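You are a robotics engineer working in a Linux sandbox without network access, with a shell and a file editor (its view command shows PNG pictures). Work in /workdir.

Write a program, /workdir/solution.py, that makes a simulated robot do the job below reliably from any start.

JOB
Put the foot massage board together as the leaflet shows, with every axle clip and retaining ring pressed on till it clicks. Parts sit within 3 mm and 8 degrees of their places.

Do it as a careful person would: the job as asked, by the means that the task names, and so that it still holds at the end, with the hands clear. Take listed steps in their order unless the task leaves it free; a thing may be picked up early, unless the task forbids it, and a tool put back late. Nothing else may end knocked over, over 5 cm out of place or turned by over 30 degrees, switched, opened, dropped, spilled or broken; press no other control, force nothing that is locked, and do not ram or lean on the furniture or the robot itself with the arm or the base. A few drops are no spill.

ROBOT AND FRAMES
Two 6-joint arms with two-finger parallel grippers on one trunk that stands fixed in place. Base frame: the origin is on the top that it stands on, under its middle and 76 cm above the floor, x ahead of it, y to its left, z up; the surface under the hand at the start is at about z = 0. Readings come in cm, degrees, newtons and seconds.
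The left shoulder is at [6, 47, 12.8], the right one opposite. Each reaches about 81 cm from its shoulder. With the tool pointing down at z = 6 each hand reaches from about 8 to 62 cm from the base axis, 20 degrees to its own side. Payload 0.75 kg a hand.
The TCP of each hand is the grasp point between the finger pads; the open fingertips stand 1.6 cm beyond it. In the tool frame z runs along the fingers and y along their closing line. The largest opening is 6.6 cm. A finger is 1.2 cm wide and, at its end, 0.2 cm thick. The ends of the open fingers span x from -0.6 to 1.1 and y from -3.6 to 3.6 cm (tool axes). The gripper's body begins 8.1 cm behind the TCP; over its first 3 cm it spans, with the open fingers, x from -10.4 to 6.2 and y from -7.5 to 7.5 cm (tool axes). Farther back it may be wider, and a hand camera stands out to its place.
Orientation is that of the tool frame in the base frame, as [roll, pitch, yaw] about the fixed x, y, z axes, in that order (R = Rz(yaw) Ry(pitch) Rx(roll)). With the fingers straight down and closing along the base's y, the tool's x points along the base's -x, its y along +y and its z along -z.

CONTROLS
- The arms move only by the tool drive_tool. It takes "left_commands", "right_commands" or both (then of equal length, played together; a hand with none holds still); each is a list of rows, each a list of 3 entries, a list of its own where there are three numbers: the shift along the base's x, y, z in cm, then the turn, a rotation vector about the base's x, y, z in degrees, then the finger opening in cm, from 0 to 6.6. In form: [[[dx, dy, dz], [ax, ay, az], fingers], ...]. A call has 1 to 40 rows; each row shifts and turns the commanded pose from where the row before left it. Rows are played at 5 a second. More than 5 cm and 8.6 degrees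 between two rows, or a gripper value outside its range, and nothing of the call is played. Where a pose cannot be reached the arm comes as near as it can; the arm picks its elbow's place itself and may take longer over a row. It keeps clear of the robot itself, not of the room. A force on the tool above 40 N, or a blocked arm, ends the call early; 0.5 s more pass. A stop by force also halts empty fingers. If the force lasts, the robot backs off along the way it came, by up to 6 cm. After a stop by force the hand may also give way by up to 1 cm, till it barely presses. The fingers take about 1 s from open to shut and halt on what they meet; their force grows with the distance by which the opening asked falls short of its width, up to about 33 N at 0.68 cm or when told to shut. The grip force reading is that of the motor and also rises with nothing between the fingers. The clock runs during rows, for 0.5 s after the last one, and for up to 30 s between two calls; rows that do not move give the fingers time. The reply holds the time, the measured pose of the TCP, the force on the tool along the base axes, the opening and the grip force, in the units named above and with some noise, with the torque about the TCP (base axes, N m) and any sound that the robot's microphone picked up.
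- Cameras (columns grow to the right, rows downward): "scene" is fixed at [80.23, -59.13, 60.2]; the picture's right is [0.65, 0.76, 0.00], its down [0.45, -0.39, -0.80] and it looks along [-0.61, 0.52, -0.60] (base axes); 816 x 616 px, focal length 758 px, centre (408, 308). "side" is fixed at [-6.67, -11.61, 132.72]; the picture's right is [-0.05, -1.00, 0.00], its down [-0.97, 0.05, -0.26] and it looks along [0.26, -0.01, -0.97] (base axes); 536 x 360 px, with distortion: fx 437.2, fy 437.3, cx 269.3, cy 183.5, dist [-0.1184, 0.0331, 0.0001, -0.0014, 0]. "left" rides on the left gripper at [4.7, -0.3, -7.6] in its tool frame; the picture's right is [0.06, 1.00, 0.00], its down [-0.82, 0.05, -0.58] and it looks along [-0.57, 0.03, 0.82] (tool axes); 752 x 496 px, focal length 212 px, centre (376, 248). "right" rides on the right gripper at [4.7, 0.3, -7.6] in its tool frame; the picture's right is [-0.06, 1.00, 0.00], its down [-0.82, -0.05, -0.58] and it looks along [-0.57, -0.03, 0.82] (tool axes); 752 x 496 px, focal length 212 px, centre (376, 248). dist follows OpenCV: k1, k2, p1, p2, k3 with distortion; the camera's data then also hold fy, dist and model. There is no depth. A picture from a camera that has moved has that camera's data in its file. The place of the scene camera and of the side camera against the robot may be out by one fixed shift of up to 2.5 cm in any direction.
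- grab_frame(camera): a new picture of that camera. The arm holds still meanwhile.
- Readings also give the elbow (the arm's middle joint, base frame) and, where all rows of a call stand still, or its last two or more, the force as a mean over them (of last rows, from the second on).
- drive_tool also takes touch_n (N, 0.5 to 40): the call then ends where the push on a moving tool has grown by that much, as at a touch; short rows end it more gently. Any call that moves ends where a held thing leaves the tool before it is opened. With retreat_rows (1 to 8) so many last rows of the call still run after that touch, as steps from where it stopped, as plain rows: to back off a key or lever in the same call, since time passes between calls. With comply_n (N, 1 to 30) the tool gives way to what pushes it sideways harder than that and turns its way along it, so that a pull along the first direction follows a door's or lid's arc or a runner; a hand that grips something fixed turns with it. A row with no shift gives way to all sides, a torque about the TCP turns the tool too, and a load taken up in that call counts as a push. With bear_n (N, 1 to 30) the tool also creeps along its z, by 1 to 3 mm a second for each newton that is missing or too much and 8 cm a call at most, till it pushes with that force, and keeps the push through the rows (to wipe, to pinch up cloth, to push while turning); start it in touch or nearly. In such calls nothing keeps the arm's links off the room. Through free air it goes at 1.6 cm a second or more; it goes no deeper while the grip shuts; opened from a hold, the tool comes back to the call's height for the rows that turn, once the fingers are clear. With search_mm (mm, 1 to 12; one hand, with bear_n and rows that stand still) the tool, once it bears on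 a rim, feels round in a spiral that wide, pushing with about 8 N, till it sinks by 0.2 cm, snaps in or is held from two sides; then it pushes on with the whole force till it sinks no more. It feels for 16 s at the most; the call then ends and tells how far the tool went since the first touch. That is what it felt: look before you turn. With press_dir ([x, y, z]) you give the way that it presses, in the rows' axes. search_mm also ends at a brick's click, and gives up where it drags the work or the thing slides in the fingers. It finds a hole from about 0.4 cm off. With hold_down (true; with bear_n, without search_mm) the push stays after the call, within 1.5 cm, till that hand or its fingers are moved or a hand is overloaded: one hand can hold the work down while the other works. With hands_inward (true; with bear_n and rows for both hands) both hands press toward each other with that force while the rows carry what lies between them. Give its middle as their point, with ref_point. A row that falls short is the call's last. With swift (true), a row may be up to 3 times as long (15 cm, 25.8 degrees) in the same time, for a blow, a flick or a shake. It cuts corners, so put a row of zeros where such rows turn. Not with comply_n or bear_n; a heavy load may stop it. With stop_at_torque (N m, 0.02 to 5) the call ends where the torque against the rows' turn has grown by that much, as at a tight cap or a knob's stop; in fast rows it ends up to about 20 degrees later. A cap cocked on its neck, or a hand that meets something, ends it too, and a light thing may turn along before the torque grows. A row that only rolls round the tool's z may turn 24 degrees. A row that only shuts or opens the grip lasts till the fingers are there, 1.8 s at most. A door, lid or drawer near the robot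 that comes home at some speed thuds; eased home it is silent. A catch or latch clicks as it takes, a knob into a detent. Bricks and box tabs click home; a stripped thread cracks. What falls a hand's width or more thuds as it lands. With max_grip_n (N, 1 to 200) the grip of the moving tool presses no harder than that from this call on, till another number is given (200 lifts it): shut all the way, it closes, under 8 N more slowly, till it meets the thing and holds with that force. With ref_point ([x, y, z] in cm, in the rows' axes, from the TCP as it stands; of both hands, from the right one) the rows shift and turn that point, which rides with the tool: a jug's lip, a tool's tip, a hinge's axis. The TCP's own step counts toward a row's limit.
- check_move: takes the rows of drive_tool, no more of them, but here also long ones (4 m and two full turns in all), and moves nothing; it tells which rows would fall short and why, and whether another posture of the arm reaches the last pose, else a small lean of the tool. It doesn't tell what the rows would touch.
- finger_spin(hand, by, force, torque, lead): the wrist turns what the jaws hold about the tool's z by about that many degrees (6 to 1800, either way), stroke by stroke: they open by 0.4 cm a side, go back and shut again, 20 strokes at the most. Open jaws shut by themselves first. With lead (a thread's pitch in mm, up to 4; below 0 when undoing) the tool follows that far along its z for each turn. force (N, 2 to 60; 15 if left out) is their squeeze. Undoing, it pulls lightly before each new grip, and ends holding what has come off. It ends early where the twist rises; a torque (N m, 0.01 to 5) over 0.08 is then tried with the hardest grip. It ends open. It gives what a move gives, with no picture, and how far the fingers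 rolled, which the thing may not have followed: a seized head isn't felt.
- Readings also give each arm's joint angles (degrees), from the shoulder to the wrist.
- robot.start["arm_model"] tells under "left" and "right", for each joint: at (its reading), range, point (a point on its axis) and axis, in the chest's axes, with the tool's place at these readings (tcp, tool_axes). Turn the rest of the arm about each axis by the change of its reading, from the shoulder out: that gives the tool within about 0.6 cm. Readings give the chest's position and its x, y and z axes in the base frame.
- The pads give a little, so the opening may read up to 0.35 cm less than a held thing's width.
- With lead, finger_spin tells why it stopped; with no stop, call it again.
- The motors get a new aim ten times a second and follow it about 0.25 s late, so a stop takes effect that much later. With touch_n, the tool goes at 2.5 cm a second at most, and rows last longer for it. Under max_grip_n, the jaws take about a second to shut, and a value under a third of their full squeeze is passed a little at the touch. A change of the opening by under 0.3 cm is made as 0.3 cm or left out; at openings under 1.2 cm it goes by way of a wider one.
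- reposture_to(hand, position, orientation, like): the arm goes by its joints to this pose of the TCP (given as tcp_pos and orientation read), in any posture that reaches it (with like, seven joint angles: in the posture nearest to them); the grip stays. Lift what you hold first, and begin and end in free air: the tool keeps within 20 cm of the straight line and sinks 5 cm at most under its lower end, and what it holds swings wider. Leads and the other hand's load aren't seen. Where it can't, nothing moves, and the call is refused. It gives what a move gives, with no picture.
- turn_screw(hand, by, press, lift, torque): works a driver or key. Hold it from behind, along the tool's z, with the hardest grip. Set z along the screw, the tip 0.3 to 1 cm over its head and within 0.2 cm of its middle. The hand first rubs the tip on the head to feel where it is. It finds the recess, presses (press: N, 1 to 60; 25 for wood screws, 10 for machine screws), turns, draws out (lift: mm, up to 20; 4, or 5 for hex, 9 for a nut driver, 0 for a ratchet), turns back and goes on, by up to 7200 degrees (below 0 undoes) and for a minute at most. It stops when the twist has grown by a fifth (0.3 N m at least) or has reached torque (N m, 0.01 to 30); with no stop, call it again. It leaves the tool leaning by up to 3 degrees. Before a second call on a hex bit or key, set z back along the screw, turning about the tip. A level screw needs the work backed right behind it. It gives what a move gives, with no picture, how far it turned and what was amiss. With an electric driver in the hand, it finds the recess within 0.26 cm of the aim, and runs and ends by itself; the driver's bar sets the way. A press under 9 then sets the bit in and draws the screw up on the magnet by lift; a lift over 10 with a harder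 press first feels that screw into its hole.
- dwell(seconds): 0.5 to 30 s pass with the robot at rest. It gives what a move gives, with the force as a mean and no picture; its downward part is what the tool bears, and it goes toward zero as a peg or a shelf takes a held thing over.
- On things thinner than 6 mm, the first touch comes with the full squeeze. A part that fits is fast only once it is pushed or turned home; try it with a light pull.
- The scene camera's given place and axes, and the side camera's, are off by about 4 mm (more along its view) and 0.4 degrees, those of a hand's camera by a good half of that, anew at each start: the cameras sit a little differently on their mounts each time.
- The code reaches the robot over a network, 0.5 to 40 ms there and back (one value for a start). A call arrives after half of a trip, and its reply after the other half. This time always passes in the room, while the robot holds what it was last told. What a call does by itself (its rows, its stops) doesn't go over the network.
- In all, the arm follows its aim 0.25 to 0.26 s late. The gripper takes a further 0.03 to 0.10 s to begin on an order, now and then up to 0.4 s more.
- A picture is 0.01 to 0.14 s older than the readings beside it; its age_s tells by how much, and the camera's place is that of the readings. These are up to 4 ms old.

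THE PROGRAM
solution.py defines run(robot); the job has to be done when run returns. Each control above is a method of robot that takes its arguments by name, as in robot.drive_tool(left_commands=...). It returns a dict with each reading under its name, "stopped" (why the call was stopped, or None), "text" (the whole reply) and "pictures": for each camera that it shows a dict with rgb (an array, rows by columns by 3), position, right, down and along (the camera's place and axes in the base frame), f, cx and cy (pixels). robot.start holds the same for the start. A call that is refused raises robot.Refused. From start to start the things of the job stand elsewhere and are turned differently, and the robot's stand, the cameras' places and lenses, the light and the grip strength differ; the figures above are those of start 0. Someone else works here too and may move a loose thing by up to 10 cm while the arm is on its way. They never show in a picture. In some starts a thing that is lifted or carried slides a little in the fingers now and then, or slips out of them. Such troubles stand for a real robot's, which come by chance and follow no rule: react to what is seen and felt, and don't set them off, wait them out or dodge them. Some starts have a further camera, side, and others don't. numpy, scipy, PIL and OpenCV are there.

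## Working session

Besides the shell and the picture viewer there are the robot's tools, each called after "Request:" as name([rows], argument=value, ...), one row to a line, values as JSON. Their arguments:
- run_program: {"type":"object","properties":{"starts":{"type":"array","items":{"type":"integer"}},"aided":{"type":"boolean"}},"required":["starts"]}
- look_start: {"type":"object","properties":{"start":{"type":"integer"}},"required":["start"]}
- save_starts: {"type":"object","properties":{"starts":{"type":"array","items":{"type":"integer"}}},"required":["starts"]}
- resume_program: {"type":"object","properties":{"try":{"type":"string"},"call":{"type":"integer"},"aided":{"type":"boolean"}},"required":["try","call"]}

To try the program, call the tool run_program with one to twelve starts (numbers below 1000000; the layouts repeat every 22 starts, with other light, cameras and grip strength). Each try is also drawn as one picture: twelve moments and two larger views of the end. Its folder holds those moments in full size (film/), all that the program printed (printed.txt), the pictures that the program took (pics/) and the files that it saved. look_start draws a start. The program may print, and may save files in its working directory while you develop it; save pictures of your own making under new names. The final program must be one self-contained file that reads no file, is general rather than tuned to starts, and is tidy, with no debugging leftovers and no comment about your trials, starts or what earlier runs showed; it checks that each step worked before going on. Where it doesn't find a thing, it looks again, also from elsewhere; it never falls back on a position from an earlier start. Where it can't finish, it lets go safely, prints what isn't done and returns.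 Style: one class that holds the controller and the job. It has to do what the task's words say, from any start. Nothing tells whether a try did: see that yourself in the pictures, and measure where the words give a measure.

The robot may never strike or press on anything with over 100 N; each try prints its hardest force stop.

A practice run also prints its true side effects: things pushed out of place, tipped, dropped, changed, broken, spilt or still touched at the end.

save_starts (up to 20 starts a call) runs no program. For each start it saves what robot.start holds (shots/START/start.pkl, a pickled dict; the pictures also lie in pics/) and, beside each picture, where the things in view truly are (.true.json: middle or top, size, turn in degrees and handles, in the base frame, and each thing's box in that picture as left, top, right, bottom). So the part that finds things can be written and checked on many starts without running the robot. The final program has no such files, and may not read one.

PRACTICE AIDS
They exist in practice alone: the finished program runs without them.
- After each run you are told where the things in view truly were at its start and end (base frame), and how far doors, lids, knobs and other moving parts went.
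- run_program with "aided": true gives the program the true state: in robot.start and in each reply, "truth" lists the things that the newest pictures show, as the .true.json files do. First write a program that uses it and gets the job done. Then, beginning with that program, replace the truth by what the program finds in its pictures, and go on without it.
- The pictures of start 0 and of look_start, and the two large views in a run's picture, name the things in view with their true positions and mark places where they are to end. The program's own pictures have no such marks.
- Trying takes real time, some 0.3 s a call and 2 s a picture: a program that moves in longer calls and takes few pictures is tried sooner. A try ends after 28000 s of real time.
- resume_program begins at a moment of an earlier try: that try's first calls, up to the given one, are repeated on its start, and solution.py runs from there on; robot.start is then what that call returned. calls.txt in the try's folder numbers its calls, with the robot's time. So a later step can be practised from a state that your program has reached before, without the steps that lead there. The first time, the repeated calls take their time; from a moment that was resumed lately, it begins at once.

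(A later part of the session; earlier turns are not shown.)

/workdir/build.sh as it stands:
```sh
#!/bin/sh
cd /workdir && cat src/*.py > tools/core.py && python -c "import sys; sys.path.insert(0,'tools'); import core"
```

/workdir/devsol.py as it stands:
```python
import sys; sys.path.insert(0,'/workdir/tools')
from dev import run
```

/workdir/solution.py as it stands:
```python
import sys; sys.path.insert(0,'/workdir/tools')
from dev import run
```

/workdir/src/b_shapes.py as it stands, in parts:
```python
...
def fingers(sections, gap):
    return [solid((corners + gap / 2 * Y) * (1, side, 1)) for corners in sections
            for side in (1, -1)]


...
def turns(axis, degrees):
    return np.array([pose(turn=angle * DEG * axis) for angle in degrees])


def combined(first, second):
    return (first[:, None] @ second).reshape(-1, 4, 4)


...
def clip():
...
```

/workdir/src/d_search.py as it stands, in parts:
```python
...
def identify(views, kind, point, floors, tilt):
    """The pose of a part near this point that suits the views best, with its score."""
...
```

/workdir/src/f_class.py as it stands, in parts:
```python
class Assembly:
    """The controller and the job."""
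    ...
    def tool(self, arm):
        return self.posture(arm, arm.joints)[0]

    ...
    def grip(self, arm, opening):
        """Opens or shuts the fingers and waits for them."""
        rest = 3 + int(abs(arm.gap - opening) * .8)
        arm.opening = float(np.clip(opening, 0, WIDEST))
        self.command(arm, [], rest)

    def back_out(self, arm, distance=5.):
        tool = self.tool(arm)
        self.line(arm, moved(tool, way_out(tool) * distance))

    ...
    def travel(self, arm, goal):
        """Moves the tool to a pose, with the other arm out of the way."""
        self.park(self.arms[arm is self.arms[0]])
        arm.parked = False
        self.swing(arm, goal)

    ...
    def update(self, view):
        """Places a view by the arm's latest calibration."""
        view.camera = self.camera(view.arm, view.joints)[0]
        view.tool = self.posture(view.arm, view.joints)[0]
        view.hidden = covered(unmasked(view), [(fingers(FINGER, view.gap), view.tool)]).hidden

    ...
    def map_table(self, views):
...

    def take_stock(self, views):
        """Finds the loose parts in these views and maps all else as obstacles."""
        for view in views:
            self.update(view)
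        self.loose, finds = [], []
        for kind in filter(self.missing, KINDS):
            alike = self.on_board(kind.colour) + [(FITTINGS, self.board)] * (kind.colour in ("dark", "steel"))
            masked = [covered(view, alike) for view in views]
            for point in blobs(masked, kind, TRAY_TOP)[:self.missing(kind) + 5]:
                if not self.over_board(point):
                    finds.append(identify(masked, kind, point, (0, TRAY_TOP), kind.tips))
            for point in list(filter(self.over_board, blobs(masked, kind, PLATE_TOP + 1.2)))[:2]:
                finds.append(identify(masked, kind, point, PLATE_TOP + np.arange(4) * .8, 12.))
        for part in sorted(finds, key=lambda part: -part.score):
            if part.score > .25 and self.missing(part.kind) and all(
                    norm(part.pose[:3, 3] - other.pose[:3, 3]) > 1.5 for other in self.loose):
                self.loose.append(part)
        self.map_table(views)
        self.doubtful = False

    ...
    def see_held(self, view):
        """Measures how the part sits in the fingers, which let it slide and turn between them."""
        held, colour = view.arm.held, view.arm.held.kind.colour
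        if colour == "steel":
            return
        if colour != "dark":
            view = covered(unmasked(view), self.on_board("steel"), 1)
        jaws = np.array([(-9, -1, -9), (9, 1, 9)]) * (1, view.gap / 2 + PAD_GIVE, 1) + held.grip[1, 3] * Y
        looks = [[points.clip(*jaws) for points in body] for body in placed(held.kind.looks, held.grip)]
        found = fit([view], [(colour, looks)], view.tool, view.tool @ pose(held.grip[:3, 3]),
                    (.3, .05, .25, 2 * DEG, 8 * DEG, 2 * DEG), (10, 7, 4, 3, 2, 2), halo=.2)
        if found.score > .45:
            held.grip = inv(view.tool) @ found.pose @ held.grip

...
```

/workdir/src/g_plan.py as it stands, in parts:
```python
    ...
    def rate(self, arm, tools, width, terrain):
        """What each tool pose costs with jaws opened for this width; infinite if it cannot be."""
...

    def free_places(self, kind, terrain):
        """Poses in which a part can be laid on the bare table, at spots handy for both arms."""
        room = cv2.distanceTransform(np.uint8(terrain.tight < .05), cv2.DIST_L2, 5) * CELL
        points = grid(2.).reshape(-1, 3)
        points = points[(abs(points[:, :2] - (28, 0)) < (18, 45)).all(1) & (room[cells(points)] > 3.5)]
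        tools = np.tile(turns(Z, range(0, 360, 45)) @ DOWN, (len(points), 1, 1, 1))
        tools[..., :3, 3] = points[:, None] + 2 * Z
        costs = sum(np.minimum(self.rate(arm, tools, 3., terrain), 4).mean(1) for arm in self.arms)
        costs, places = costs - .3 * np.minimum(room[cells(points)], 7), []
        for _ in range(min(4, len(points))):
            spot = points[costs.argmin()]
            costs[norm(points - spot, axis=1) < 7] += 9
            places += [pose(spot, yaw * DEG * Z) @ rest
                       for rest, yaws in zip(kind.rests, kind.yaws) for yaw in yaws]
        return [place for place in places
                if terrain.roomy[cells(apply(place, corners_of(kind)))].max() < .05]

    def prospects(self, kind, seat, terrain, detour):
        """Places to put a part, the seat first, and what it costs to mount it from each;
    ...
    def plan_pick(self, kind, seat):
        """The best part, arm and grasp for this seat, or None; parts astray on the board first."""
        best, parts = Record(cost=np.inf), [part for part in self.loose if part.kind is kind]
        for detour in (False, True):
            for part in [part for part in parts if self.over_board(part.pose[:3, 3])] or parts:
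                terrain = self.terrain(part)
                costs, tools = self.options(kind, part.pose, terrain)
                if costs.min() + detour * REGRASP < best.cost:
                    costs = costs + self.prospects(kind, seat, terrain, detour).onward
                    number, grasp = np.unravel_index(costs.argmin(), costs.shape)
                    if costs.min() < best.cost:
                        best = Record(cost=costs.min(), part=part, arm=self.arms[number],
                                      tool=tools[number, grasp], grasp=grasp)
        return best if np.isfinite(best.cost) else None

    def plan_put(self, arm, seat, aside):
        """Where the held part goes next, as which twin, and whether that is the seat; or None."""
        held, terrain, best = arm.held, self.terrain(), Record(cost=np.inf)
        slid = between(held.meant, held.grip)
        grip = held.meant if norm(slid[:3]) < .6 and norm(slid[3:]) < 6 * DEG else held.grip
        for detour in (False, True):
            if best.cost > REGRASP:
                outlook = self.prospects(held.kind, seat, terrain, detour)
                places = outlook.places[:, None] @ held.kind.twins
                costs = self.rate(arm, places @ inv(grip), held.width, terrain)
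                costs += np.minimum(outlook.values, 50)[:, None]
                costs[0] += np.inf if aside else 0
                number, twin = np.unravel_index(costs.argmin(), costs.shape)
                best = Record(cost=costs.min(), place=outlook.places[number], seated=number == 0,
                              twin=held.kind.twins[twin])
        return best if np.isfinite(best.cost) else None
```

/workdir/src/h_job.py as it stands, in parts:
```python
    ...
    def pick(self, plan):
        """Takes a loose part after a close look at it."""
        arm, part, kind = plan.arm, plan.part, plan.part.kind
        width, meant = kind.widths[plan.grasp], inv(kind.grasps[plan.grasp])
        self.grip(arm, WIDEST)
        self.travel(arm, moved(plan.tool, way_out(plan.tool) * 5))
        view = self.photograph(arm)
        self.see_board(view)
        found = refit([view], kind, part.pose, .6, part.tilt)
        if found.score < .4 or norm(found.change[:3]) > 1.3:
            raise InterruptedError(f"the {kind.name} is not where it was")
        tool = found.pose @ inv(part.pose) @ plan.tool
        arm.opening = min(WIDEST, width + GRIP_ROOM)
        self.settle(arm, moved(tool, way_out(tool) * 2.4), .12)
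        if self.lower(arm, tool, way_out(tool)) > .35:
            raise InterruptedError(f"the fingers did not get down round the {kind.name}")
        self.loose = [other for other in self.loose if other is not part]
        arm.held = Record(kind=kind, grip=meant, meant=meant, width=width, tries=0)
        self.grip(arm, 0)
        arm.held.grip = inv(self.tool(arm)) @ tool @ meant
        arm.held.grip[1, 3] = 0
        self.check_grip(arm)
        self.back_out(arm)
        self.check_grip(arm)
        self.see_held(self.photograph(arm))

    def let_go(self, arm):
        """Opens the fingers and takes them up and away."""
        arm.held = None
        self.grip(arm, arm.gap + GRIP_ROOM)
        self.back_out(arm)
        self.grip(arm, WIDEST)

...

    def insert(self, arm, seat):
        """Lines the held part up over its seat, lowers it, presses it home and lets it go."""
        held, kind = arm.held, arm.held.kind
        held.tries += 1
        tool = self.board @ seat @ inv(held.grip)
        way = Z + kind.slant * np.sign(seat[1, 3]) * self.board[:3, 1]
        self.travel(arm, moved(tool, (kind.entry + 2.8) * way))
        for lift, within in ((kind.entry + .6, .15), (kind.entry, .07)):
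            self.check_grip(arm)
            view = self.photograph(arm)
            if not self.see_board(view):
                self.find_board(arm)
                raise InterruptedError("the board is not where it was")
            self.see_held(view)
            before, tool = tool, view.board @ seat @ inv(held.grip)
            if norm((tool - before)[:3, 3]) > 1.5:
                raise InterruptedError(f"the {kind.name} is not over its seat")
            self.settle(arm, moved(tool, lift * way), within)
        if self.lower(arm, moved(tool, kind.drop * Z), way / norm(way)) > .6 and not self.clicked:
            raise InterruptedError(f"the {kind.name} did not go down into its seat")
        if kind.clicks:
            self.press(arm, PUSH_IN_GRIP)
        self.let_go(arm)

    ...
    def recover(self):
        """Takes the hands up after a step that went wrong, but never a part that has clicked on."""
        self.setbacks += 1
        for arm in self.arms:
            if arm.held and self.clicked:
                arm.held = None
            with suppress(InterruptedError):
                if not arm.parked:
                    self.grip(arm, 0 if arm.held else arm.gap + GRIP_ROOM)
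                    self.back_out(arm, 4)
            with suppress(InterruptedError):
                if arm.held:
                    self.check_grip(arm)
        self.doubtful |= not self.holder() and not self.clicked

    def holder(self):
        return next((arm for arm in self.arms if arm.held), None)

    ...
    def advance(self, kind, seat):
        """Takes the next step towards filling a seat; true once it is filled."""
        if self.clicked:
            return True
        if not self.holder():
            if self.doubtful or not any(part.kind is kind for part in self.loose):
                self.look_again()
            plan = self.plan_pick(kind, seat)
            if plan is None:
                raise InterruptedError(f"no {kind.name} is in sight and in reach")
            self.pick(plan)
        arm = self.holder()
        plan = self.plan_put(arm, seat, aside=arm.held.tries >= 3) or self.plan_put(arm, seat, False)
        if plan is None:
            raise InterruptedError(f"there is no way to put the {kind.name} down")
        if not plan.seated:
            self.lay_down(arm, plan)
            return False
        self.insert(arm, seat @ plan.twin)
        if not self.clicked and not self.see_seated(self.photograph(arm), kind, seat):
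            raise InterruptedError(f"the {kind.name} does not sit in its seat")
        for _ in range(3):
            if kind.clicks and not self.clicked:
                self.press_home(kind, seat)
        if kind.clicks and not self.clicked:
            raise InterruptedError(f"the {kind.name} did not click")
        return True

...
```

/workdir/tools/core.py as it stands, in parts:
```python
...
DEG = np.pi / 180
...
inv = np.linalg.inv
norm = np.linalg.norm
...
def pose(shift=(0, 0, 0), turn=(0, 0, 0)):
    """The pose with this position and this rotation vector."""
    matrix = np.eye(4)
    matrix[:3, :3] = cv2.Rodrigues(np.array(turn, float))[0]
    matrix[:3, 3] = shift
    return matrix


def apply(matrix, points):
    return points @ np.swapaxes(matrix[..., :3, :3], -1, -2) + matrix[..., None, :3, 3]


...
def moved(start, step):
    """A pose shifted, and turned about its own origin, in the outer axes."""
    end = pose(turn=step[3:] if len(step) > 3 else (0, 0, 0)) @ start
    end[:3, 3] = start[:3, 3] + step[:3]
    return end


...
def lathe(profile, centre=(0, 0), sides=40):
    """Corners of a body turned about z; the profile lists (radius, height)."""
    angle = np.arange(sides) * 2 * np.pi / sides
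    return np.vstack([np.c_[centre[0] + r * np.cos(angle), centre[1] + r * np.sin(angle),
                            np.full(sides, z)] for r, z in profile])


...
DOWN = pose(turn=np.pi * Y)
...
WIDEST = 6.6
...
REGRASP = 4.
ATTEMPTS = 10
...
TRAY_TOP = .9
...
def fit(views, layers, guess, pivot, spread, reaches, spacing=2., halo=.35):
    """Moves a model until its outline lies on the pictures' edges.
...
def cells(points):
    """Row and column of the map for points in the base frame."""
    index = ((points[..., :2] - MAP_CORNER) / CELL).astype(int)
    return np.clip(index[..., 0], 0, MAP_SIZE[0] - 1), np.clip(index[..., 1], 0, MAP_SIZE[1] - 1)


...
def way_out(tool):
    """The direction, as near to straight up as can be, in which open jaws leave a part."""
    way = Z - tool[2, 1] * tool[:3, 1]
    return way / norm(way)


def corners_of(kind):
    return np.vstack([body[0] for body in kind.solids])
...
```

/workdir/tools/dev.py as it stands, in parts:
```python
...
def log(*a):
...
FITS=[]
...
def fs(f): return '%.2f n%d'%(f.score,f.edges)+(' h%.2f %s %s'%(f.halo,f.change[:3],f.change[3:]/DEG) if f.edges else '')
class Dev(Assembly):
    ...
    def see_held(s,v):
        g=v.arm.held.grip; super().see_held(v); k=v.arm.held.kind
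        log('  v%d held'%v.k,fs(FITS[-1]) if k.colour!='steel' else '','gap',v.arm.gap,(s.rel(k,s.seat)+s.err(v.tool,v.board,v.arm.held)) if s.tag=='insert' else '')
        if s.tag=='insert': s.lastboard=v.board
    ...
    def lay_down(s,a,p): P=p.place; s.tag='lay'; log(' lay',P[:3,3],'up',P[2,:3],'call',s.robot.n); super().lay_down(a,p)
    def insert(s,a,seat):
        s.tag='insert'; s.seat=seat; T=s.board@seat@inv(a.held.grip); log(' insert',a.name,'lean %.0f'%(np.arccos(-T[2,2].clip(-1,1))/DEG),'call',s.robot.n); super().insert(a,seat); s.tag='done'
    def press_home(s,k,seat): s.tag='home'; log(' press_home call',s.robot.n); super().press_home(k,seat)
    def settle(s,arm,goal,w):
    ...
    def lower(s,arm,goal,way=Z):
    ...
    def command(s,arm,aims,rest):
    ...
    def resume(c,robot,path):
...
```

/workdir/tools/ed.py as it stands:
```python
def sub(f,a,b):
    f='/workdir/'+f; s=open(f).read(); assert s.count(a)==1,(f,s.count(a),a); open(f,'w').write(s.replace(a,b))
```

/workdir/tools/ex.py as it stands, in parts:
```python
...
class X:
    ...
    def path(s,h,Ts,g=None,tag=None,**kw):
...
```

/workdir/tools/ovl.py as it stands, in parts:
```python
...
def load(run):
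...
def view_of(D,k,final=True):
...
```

View /workdir/view/a.png

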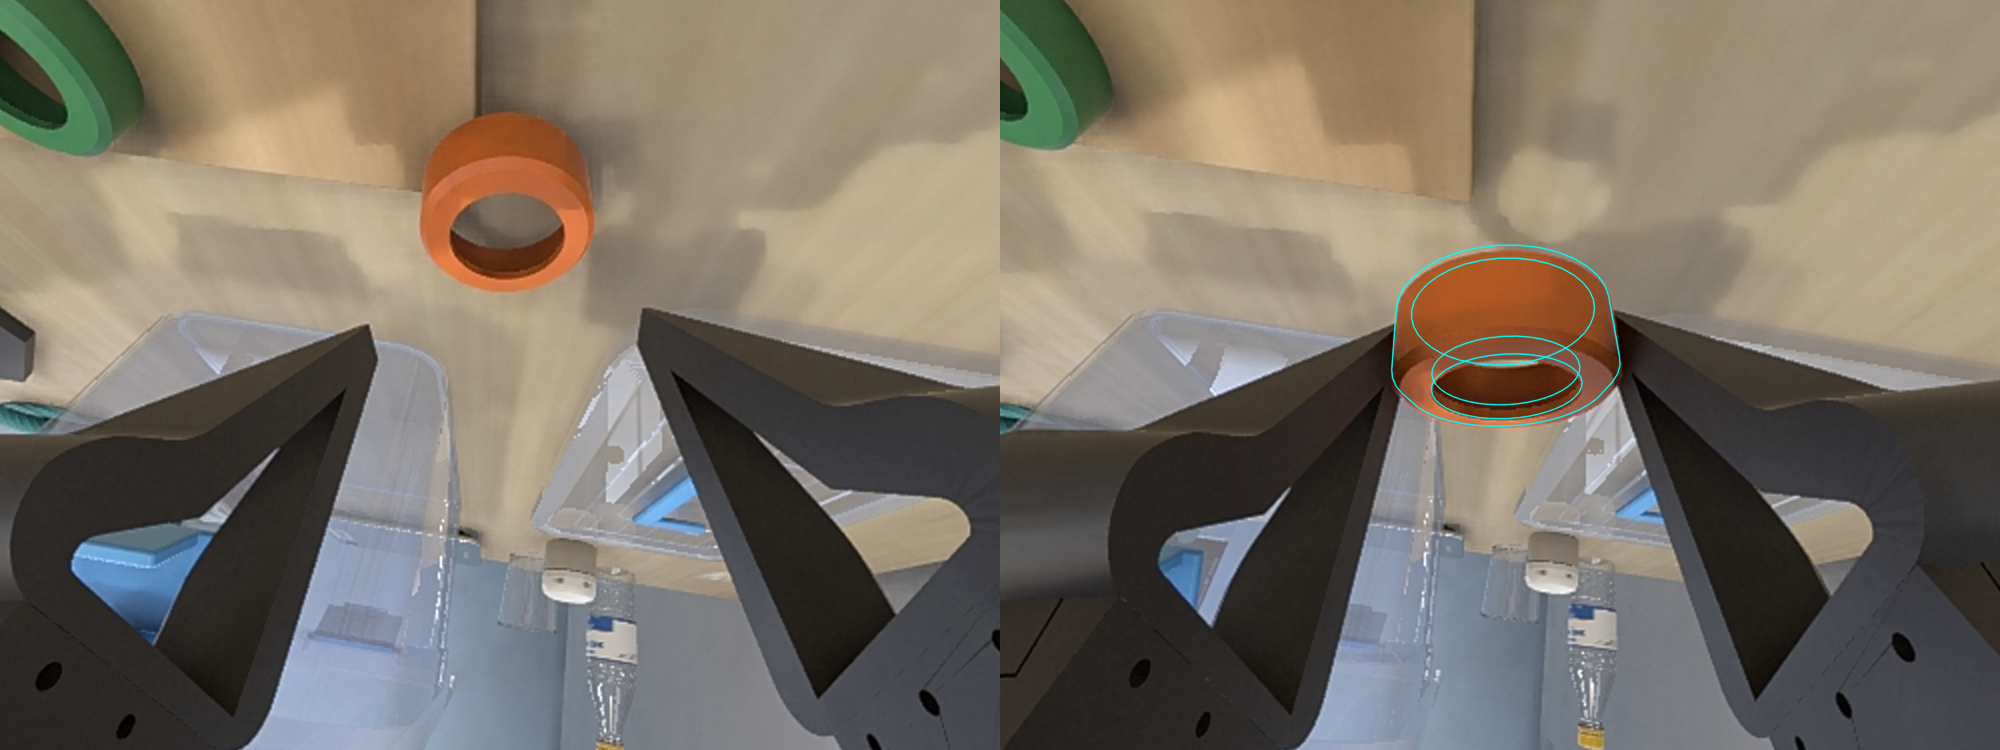

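```bash
cd /workdir && sed -n 28,62p runs/023_start20/log.txt | grep -v "^    0\." | cut -c1-170; sed -n 30,45p runs/023_start4/log.txt | cut -c1-170; sed -n '97,110p' runs/023_start20/trace.txt | head -0; awk '$1>=100 && $1<=109' runs/023_start20/trace.txt | cut -c1-200;  awk '$1>=98 && $1<=107' runs/023_start4/trace.txt | cut -c1-200
```

```text
  v33 held 0.64 n183 h-0.18 [ 0.01 -0.02  0.02] [ 0.62 -0.12 -0.07] gap 3.64 TRUE [-0.03 -0.14  3.4 ] yaw 0 tilt 90 ERR blue [-0.02 -0.01 -0.12]
  lower left -0.02 side [1.1 0.9 0.8 0.6 0.2 0.8 0. ] push [4 4 5 4 4 5 7]
  v34 seated True 0.77 n160 h-0.49 [-0.    0.01 -0.03] [2.1  0.04 0.13] TRUE [0.03 0.05 0.  ] yaw 0 tilt 90
## fluted roller 0 t=172
   ck 1_0 call 94
 pick right [33.16 11.7   2.8 ] cost 2.04 lean 24 w3.7 call 94
  lower left 0.42 side [1.3 3.2 1.  0.6 1.2 0.4 3.1 2.8 2.4 1.9] push [ 2  4 -1  2  2  4  5  8 11 16]
 !! SETBACK the fingers did not get down round the fluted roller call 109
stock 13 missing 0 call 150 sightings 50 epochs 1
 pick right [33.03 11.13  2.85] cost 2.22 lean 24 w3.7 call 150
  lower left 0.39 side [1.4 2.1 1.1 1.9 1.3 0.6 0.6] push [ 3  4  0 -1  2  8 15]
 !! SETBACK the fingers did not get down round the fluted roller call 163
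stock 13 missing 0 call 203 sightings 67 epochs 1
  v33 held 0.69 n211 h0.26 [ 0.   -0.01 -0.02] [-0.01  0.31 -0.14] gap 3.39 TRUE [-0.   -0.03  3.4 ] yaw 0 tilt 90 ERR blue [ 0.07 -0.    0.03]
  lower left 0.08 side [0.1 1.1 0.1 0.2 0.2 0.4 0.4 0.4] push [ 3  3  3  4  4  4  6 11]
  v34 seated True 0.68 n149 h-0.03 [-0.    0.    0.04] [ 1.12  0.24 -0.25] TRUE [-0.    0.07  0.1 ] yaw 0 tilt 90
## fluted roller 0 t=172
   ck 1_0 call 95
 pick right [32.92 10.89  2.78] cost 1.49 lean 20 w3.7 call 95
  lower left 0.40 side [1.  0.7 2.3 0.4 1.2 1. ] push [ 0  2  5  1  2 14]
 !! SETBACK the fingers did not get down round the fluted roller call 107
  v52 board True 0.80 n244  epochs 2 dmisfit 13.0 [  26.85  -21.   -179.24]
stock 13 missing 0 call 147 sightings 49 epochs 2
    0.73 small retaining ring [ 28.66 -49.92   1.75] up [ 0.02 -0.01  1.  ]
    0.72 large retaining ring [ 36.49 -49.5    1.76] up [0.   0.01 1.  ]
    0.71 fluted roller [32.88 11.15  2.75] up [-0.  0.  1.]
    0.70 small retaining ring [ 36.83 -39.89   1.8 ] up [-0.01 -0.    1.  ]
    0.64 axle clip [22.12  5.3   1.76] up [-0.01  0.01  1.  ]
    0.62 axle clip [21.91  0.93  1.78] up [-0.  0.  1.]
100 r rows 2 sum [-0.22  0.17 -0.39] [-0.09 -0.15  0.02] 4.6 pos [32.34, 11.22, 5.6] F [0.0, -2.6, 2.5] q [66.9, 47.1, 0.0, 52.8, -5.0, 55.6, -112.4] gap 4.6
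101 r rows 2 sum [-0.2  -0.39 -1.  ] [-1.12  0.32  0.02] 4.6 pos [32.26, 10.85, 4.62] F [0.6, -1.0, 3.9] q [67.0, 47.3, 0.0, 54.1, -5.4, 55.0, -112.2] gap 4.6
102 r rows 2 sum [0.1  0.9  0.33] [ 1.36 -0.5   0.01] 4.6 pos [32.33, 11.46, 4.4] F [-7.3, -19.1, -0.7] q [67.2, 48.6, 0.0, 52.3, -5.6, 54.9, -111.8] gap 4.6
103 r rows 2 sum [-0.08  0.1  -0.38] [-0.12 -0.07  0.09] 4.6 pos [32.18, 11.61, 4.26] F [-3.8, -9.8, 2.1] q [67.3, 48.8, 0.0, 52.2, -5.6, 54.6, -111.6] gap 4.6
104 r rows 2 sum [ 0.05  0.05 -0.37] [-0.05  0.04 -0.11] 4.6 pos [32.18, 11.74, 3.97] F [-1.8, -6.5, 2.3] q [67.4, 49.1, 0.0, 52.2, -5.6, 54.2, -111.5] gap 4.6
105 r rows 2 sum [ 0.07  0.07 -0.33] [ 0.03  0.02 -0.15] 4.6 pos [32.19, 11.77, 3.97] F [-7.8, -18.5, 4.2] q [67.4, 49.1, 0.0, 52.1, -5.6, 54.2, -111.5] gap 4.62
106 r rows 2 sum [ 0.03 -0.02 -0.44] [-0.19  0.08 -0.09] 4.6 pos [32.29, 12.04, 3.98] F [-8.7, -20.5, 5.3] q [67.4, 49.4, 0.0, 51.7, -5.7, 53.7, -111.5] gap 4.6
107 r rows 2 sum [-0.11 -0.41 -0.74] [-0.89  0.31 -0.08] 4.6 pos [32.29, 12.04, 3.95] F [-3.5, -10.3, 8.3] q [67.4, 49.5, 0.0, 51.6, -5.7, 53.8, -111.5] gap 4.56
108 r rows 2 sum [-0.07 -0.26 -0.52] [-0.55  0.23 -0.09] 4.6 pos [32.29, 12.01, 3.93] F [-0.2, -0.5, 11.4] q [67.5, 49.3, 0.0, 52.1, -6.0, 53.3, -111.3] gap 4.51
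109 r rows 2 sum [-0.07 -0.23 -0.5 ] [-0.48  0.24 -0.17] 4.6 pos [32.31, 11.95, 3.91] F [8.4, 19.9, 16.5] q [67.5, 49.0, 0.0, 52.9, -6.2, 52.6, -111.2] gap 4.47
99 r rows 4 sum [ 0.11  1.33 -1.65] [ 2.11 -0.84  0.76] 4.6 pos [32.95, 9.09, 5.26] F [-3.3, -7.1, 0.9] q [61.4, 51.5, 0.0, 43.3, 9.9, 70.6, 60.8] gap 4.58
100 r rows 3 sum [-0.18 -0.08  2.06] [ 1.2  -0.65  0.11] 4.6 pos [32.69, 8.9, 4.79] F [7.0, 11.9, -3.4] q [61.4, 51.5, 0.0, 44.2, 10.2, 70.5, 60.4] gap 4.58
101 r rows 3 sum [ 0.09  0.13 -2.17] [-1.24  0.67 -0.01] 4.6 pos [32.78, 9.09, 4.83] F [-9.1, -19.3, -1.2] q [61.4, 51.8, 0.0, 43.6, 10.1, 70.4, 60.6] gap 4.58
102 r rows 2 sum [ 0.    0.22 -0.36] [ 0.19 -0.11  0.01] 4.6 pos [32.77, 9.32, 4.47] F [-9.7, -18.8, -0.4] q [61.5, 52.6, 0.0, 42.7, 10.1, 70.4, 60.6] gap 4.58
103 r rows 2 sum [ 0.03  0.04 -0.41] [-0.11  0.06 -0.06] 4.6 pos [32.83, 9.43, 4.33] F [-3.8, -8.3, 1.9] q [61.5, 52.7, 0.0, 42.7, 10.1, 70.0, 60.6] gap 4.58
104 r rows 2 sum [-0.18 -0.3  -0.94] [-0.96  0.51 -0.04] 4.6 pos [32.61, 9.29, 3.59] F [2.8, 3.5, 4.8] q [61.7, 53.0, 0.0, 43.5, 10.1, 69.6, 60.6] gap 4.58
105 r rows 2 sum [0.37 0.63 0.2 ] [ 1.14 -0.62 -0.07] 4.6 pos [32.8, 9.67, 3.39] F [-10.7, -18.5, 0.6] q [61.7, 54.1, 0.0, 41.9, 10.2, 69.7, 60.6] gap 4.58
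106 r rows 2 sum [ 0.03  0.07 -0.4 ] [-0.08  0.04 -0.04] 4.6 pos [32.91, 9.83, 3.21] F [-10.4, -19.0, 1.9] q [61.7, 54.7, 0.0, 41.1, 10.2, 69.7, 60.6] gap 4.58
107 r rows 2 sum [-0.36 -0.25 -0.94] [-1.    0.54  0.13] 4.6 pos [32.93, 9.85, 3.18] F [7.8, 12.4, 14.1] q [61.7, 54.6, 0.0, 41.3, 10.1, 69.5, 60.7] gap 4.58
```

```bash
cd /workdir
python - <<'E'
import sys; sys.path.insert(0,'tools')
from ed import sub
# grip relaxes the arm
sub('src/f_class.py','''        """Opens or shuts the fingers and waits for them."""
        rest = 3 + int(abs(arm.gap - opening) * .8)
        arm.opening = float(np.clip(opening, 0, WIDEST))
        self.command(arm, [], rest)
''','''        """Opens or shuts the fingers, with the arm eased off, and waits for them."""
        rest = 2 + int(abs(arm.gap - opening) * .8)
        arm.opening = float(np.clip(opening, 0, WIDEST))
        self.command(arm, [arm.joints], rest)
''')
# held fit: narrow first
sub('src/f_class.py','''        found = fit([view], [(colour, looks)], view.tool, view.tool @ pose(held.grip[:3, 3]),
                    (.3, .05, .25, 2 * DEG, 8 * DEG, 2 * DEG), (10, 7, 4, 3, 2, 2), halo=.2)
        if found.score > .45:
''','''        near, far = (fit([view], [(colour, looks)], view.tool, view.tool @ pose(held.grip[:3, 3]),
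                         (.3, .05, .25, 2 * DEG, 8 * DEG, 2 * DEG), reaches, halo=.2)
                     for reaches in ((4, 3, 2, 2), (14, 10, 7, 4, 3, 2, 2)))
        found = far if far.score > near.score + .08 else near
        if found.score > .45:
''')
# floors
sub('src/f_class.py','''    def take_stock(self, views):
        """Finds the loose parts in these views and maps all else as obstacles."""
        for view in views:
            self.update(view)
        self.loose, finds = [], []
''','''    def floors(self, kind, point):
        """The heights that a part near this point may rest on."""
        around = self.ground[cells(lathe([(kind.radius + r, 0) for r in (.5, 1, 1.5)], point))]
        on_tray = (around < TRAY_TOP).mean() > 6 * (around == 0).mean() + .2
        return (TRAY_TOP,) if on_tray else (0, TRAY_TOP)

    def take_stock(self, views):
        """Finds the loose parts in these views and maps all else as obstacles."""
        self.loose, finds = [], []
        self.map_table(views)
''')
sub('src/f_class.py','identify(masked, kind, point, (0, TRAY_TOP), kind.tips)','identify(masked, kind, point, self.floors(kind, point), kind.tips)')
sub('src/h_job.py','if self.lower(arm, tool, way_out(tool)) > .35:','if self.lower(arm, tool, way_out(tool)) > .55:')
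E
./build.sh; python - <<'E'
import sys; sys.path.insert(0,'/workdir/tools')
from ovl import *
import dev; dev.log=lambda *a:None
for run in ('023_start21','023_start3','023_start12','023_start4'):
    D=load(run); s=Dev.resume(None,f'/workdir/runs/{run}/ck_0_0.pkl')
    V=[view_of(D,k,True) for k,v in enumerate(D['views']) if v['tag'] in('sweep','study') and v['n']<s.robot.n+1]
    for v in V: v.gap=v.arm.gap
    T=pickle.load(open(f'/workdir/runs/{run}/dev.pkl','rb'))['views']
    truth={}
    for v in T[:len(V)]:
        for t in v['truth'] or []: truth[t['name'],tuple(np.round(t['centre']))]=t
    fl=Assembly.floors
    rec={}
    def spy(self,kind,point):
        r=fl(self,kind,point); a=self.ground[cells(lathe([(kind.radius + r, 0) for r in (.5, 1, 1.5)], point))]; rec[kind.name,tuple(point[:2].round(1))]=(r,(a<TRAY_TOP).mean(),(a==0).mean()); return r
    Dev.floors=spy
    s.take_stock(V); print(run,len(V),len(s.loose))
    for p in s.loose:
        t=min((t for t in truth.values() if t['name']==p.kind.name),key=lambda t:norm(p.pose[:3,3]-t['centre']))
        r=min(((k,v) for k,v in rec.items() if k[0]==p.kind.name),key=lambda kv:norm(p.pose[:2,3]-kv[0][1]))[1]
        print('  %-22s %.2f'%(p.kind.name,p.score),p.pose[:3,3],t['centre'][2],len(r[0]),'%.2f %.2f'%r[1:])
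E
```

```text
023_start21 30 14
  fluted roller          0.80 [32.62 16.92  2.77] 2.8 2 0.92 0.29
  axle clip              0.78 [21.98  6.45  1.65] 1.8 1 1.00 0.10
  axle clip              0.75 [22.   10.78  1.76] 1.8 1 1.00 0.00
  small retaining ring   0.74 [ 27.48 -45.05   1.82] 1.7 2 0.98 0.24
  small retaining ring   0.74 [ 37.12 -37.38   1.75] 1.7 2 0.99 0.34
  ribbed roller          0.73 [32.53  8.93  2.77] 2.8 2 0.93 0.17
  large retaining ring   0.70 [ 28.44 -33.42   1.78] 1.8 1 0.94 0.06
  axle clip              0.69 [22.14 19.56  1.72] 1.8 2 1.00 0.23
  large retaining ring   0.67 [ 37.7  -47.87   1.51] 1.6 2 0.91 0.62
  axle clip              0.66 [22.12 15.17  1.77] 1.8 1 1.00 0.00
  large steel ball       0.62 [ 20.97 -32.72   2.66] 2.7 1 1.00 0.10
  small steel ball       0.53 [ 28.33 -39.1    2.29] 2.3 1 1.00 0.00
  small steel ball       0.52 [ 23.56 -39.19   2.29] 2.3 1 1.00 0.00
  large steel ball       0.51 [ 20.73 -45.15   2.7 ] 2.7 2 0.96 0.53
023_start3 30 14
  axle clip              0.77 [26.98 29.43  1.72] 1.8 1 1.00 0.12
  small retaining ring   0.76 [ 41.16 -30.03   1.78] 1.7 2 0.97 0.31
  axle clip              0.76 [26.86 20.63  1.75] 1.8 1 0.96 0.00
  fluted roller          0.75 [37.46 26.8   2.68] 2.8 2 0.92 0.31
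  large retaining ring   0.71 [ 33.33 -23.64   1.88] 1.8 1 0.94 0.04
  small retaining ring   0.71 [ 32.38 -35.22   1.82] 1.7 2 0.97 0.17
  axle clip              0.70 [26.92 25.    1.77] 1.8 1 1.00 0.00
  axle clip              0.63 [26.83 16.2   1.75] 1.8 1 1.00 0.06
  small steel ball       0.58 [ 33.13 -29.23   2.28] 2.3 1 1.00 0.00
  small steel ball       0.57 [ 25.74 -29.15   2.3 ] 2.3 1 1.00 0.04
  large steel ball       0.56 [ 25.89 -22.92   2.69] 2.7 1 1.00 0.12
  ribbed roller          0.53 [37.37 18.78  2.6 ] 2.8 2 0.86 0.23
  large retaining ring   0.51 [ 44.65 -38.45   1.47] 1.4 2 1.00 0.79
  large steel ball       0.50 [ 25.71 -35.34   2.69] 2.7 2 1.00 0.38
023_start12 30 14
  small retaining ring   0.76 [ 27.82 -45.11   1.79] 1.7 2 0.99 0.17
  small retaining ring   0.74 [ 38.39 -37.4    1.74] 1.7 2 0.96 0.45
  axle clip              0.72 [20.6  18.88  1.68] 1.8 1 0.87 0.07
  axle clip              0.70 [21.16 10.1   1.79] 1.8 1 0.88 0.00
  large retaining ring   0.68 [ 39.88 -47.99   1.4 ] 1.4 2 0.96 0.74
  fluted roller          0.64 [31.21 16.96  2.73] 2.8 2 0.94 0.27
  axle clip              0.62 [22.72  6.66  1.61] 1.6 1 0.89 0.00
  large retaining ring   0.61 [ 28.64 -32.45   1.86] 1.8 2 0.93 0.17
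  small steel ball       0.59 [ 21.17 -39.07   2.3 ] 2.3 1 1.00 0.04
  large steel ball       0.58 [ 21.11 -45.27   2.68] 2.7 2 0.99 0.45
  small steel ball       0.56 [ 28.64 -39.15   2.28] 2.3 1 1.00 0.00
  large steel ball       0.55 [ 21.29 -32.85   2.7 ] 2.7 2 1.00 0.14
  ribbed roller          0.54 [31.69  8.94  2.75] 2.8 2 0.93 0.24
  axle clip              0.52 [20.66 15.39  1.69] 1.6 1 0.89 0.01
023_start4 30 14
  fluted roller          0.75 [32.97 10.78  2.79] 2.8 2 0.93 0.23
  small retaining ring   0.73 [ 28.73 -50.04   1.72] 1.7 2 0.98 0.17
  small retaining ring   0.72 [ 36.96 -39.97   1.67] 1.7 2 0.96 0.16
  large retaining ring   0.72 [ 36.56 -49.61   1.81] 1.8 2 0.96 0.33
  axle clip              0.66 [22.42  9.44  1.79] 1.8 1 0.95 0.00
  axle clip              0.62 [22.09  5.07  1.75] 1.8 1 0.97 0.04
  ribbed roller          0.60 [32.56  2.77  2.86] 2.8 2 0.86 0.17
  large retaining ring   0.60 [ 29.53 -38.39   1.77] 1.8 1 0.97 0.07
  axle clip              0.59 [21.9   0.59  1.74] 1.8 1 0.96 0.08
  small steel ball       0.58 [ 29.4  -44.04   2.28] 2.3 1 1.00 0.00
  small steel ball       0.56 [ 21.89 -44.09   2.29] 2.3 1 1.00 0.04
  large steel ball       0.46 [ 22.02 -50.2    2.68] 2.7 2 1.00 0.24
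  axle clip              0.44 [20.71 13.42  1.61] 1.6 2 0.99 0.39
  large steel ball       0.31 [ 22.06 -37.72   2.66] 2.7 1 1.00 0.04
```

```bash
cd /workdir && python - <<'E'
import sys; sys.path.insert(0,'tools')
from ed import sub
sub('src/g_plan.py','''    def free_places(self, kind, terrain):
        """Poses in which a part can be laid on the bare table, at spots handy for both arms."""
''','''    def free_spots(self, terrain):
        """A few points on the bare table that are handy for both arms."""
''')
sub('src/g_plan.py','''        costs, places = costs - .3 * np.minimum(room[cells(points)], 7), []
        for _ in range(min(4, len(points))):
            spot = points[costs.argmin()]
            costs[norm(points - spot, axis=1) < 7] += 9
            places += [pose(spot, yaw * DEG * Z) @ rest
                       for rest, yaws in zip(kind.rests, kind.yaws) for yaw in yaws]
        return [place for place in places
                if terrain.roomy[cells(apply(place, corners_of(kind)))].max() < .05]
''','''        costs, spots = costs - .3 * np.minimum(room[cells(points)], 7), []
        for _ in range(min(4, len(points))):
            spots.append(points[costs.argmin()])
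            costs[norm(points - spots[-1], axis=1) < 7] += 9
        return spots

    def free_places(self, kind, terrain):
        """Poses in which a part can be laid on the bare table."""
        places = [pose(spot, yaw * DEG * Z) @ rest for spot in self.free_spots(terrain)
                  for rest, yaws in zip(kind.rests, kind.yaws) for yaw in yaws]
        return [place for place in places
                if terrain.roomy[cells(apply(place, corners_of(kind)))].max() < .05]
''')
sub('src/g_plan.py','''    def plan_put(self, arm, seat, aside):
        """Where the held part goes next, as which twin, and whether that is the seat; or None."""
''','''    def plan_put(self, arm, seat):
        """Where the held part goes next, as which twin, and whether that is the seat; or None."""
''')
sub('src/g_plan.py','''        for detour in (False, True):
            if best.cost > REGRASP:
                outlook = self.prospects(held.kind, seat, terrain, detour)
                places = outlook.places[:, None] @ held.kind.twins
                costs = self.rate(arm, places @ inv(grip), held.width, terrain)
                costs += np.minimum(outlook.values, 50)[:, None]
                costs[0] += np.inf if aside else 0
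''','''        for detour, fall, enough in ((False, 0, 0), (True, 0, REGRASP), (True, .5, 50)):
            if best.cost > enough:
                outlook = self.prospects(held.kind, seat, terrain, detour)
                places = outlook.places[:, None] @ held.kind.twins
                places[1:, :, 2, 3] += fall
                costs = self.rate(arm, places @ inv(grip), held.width, terrain) + outlook.values[:, None]
                costs[0] += 40 * (held.tries >= 3)
''')
sub('src/h_job.py','''    def insert(self, arm, seat):''','''    def set_aside(self, arm):
        """Lets go of the held part on a bare spot, however it sits in the fingers."""
        terrain = self.terrain()
        spots = np.array([pose(spot + 4 * Z) for spot in self.free_spots(terrain)]).reshape(-1, 4, 4)
        tools = combined(spots, turns(Z, range(0, 360, 30)) @ DOWN)
        costs = self.rate(arm, tools, arm.held.width, terrain)
        if np.isfinite(costs).any() and self.setbacks < ATTEMPTS - 2:
            self.travel(arm, tools[costs.argmin()])
        self.doubtful = True
        self.lower(arm, moved(self.tool(arm), -self.tool(arm)[2, 3] * Z))
        self.let_go(arm)

    def insert(self, arm, seat):''')
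sub('src/h_job.py','''        plan = self.plan_put(arm, seat, aside=arm.held.tries >= 3) or self.plan_put(arm, seat, False)
        if plan is None:
            raise InterruptedError(f"there is no way to put the {kind.name} down")
        if not plan.seated:
''','''        plan = self.plan_put(arm, seat)
        if plan is None:
            self.set_aside(arm)
            return False
        if not plan.seated:
''')
sub('src/h_job.py','''        arm = self.holder()
        plan = arm and self.setbacks < 2 and self.plan_put(arm, arm.held.kind.seats[0], aside=True)
        if plan:
            self.lay_down(arm, plan)
        elif arm:
            self.lower(arm, moved(self.tool(arm), -self.tool(arm)[2, 3] * Z))
            self.let_go(arm)
''','''        if self.holder():
            self.set_aside(self.holder())
''')
sub('src/h_job.py','''                    self.back_out(arm, 4)
''','''                    self.back_out(arm, 4 if self.tool(arm)[2, 3] < 14 else 0)
''')
sub('tools/dev.py','''    def press_home(s,k,seat)''','''    def set_aside(s,a): s.tag='aside'; log(' !! set_aside call',s.robot.n); super().set_aside(a)
    def press_home(s,k,seat)''')
sub('tools/dev.py',"fs(FITS[-1]) if k.colour!='steel' else '','gap'","fs(FITS[-2])+' far %.2f'%FITS[-1].score if k.colour!='steel' else '','gap'")
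E
./build.sh; sed -n '/def plan_put/,$p' src/g_plan.py
```

```text
    def plan_put(self, arm, seat):
        """Where the held part goes next, as which twin, and whether that is the seat; or None."""
        held, terrain, best = arm.held, self.terrain(), Record(cost=np.inf)
        slid = between(held.meant, held.grip)
        grip = held.meant if norm(slid[:3]) < .6 and norm(slid[3:]) < 6 * DEG else held.grip
        for detour, fall, enough in ((False, 0, 0), (True, 0, REGRASP), (True, .5, 50)):
            if best.cost > enough:
                outlook = self.prospects(held.kind, seat, terrain, detour)
                places = outlook.places[:, None] @ held.kind.twins
                places[1:, :, 2, 3] += fall
                costs = self.rate(arm, places @ inv(grip), held.width, terrain) + outlook.values[:, None]
                costs[0] += 40 * (held.tries >= 3)
                number, twin = np.unravel_index(costs.argmin(), costs.shape)
                best = Record(cost=costs.min(), place=outlook.places[number], seated=number == 0,
                              twin=held.kind.twins[twin])
        return best if np.isfinite(best.cost) else None
```

```bash
cd /workdir && sed -i 's/(True, .5, 50))/(True, .5, 30))/' src/g_plan.py && ./build.sh && cp devsol.py solution.py
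```

```text
(no output)
```

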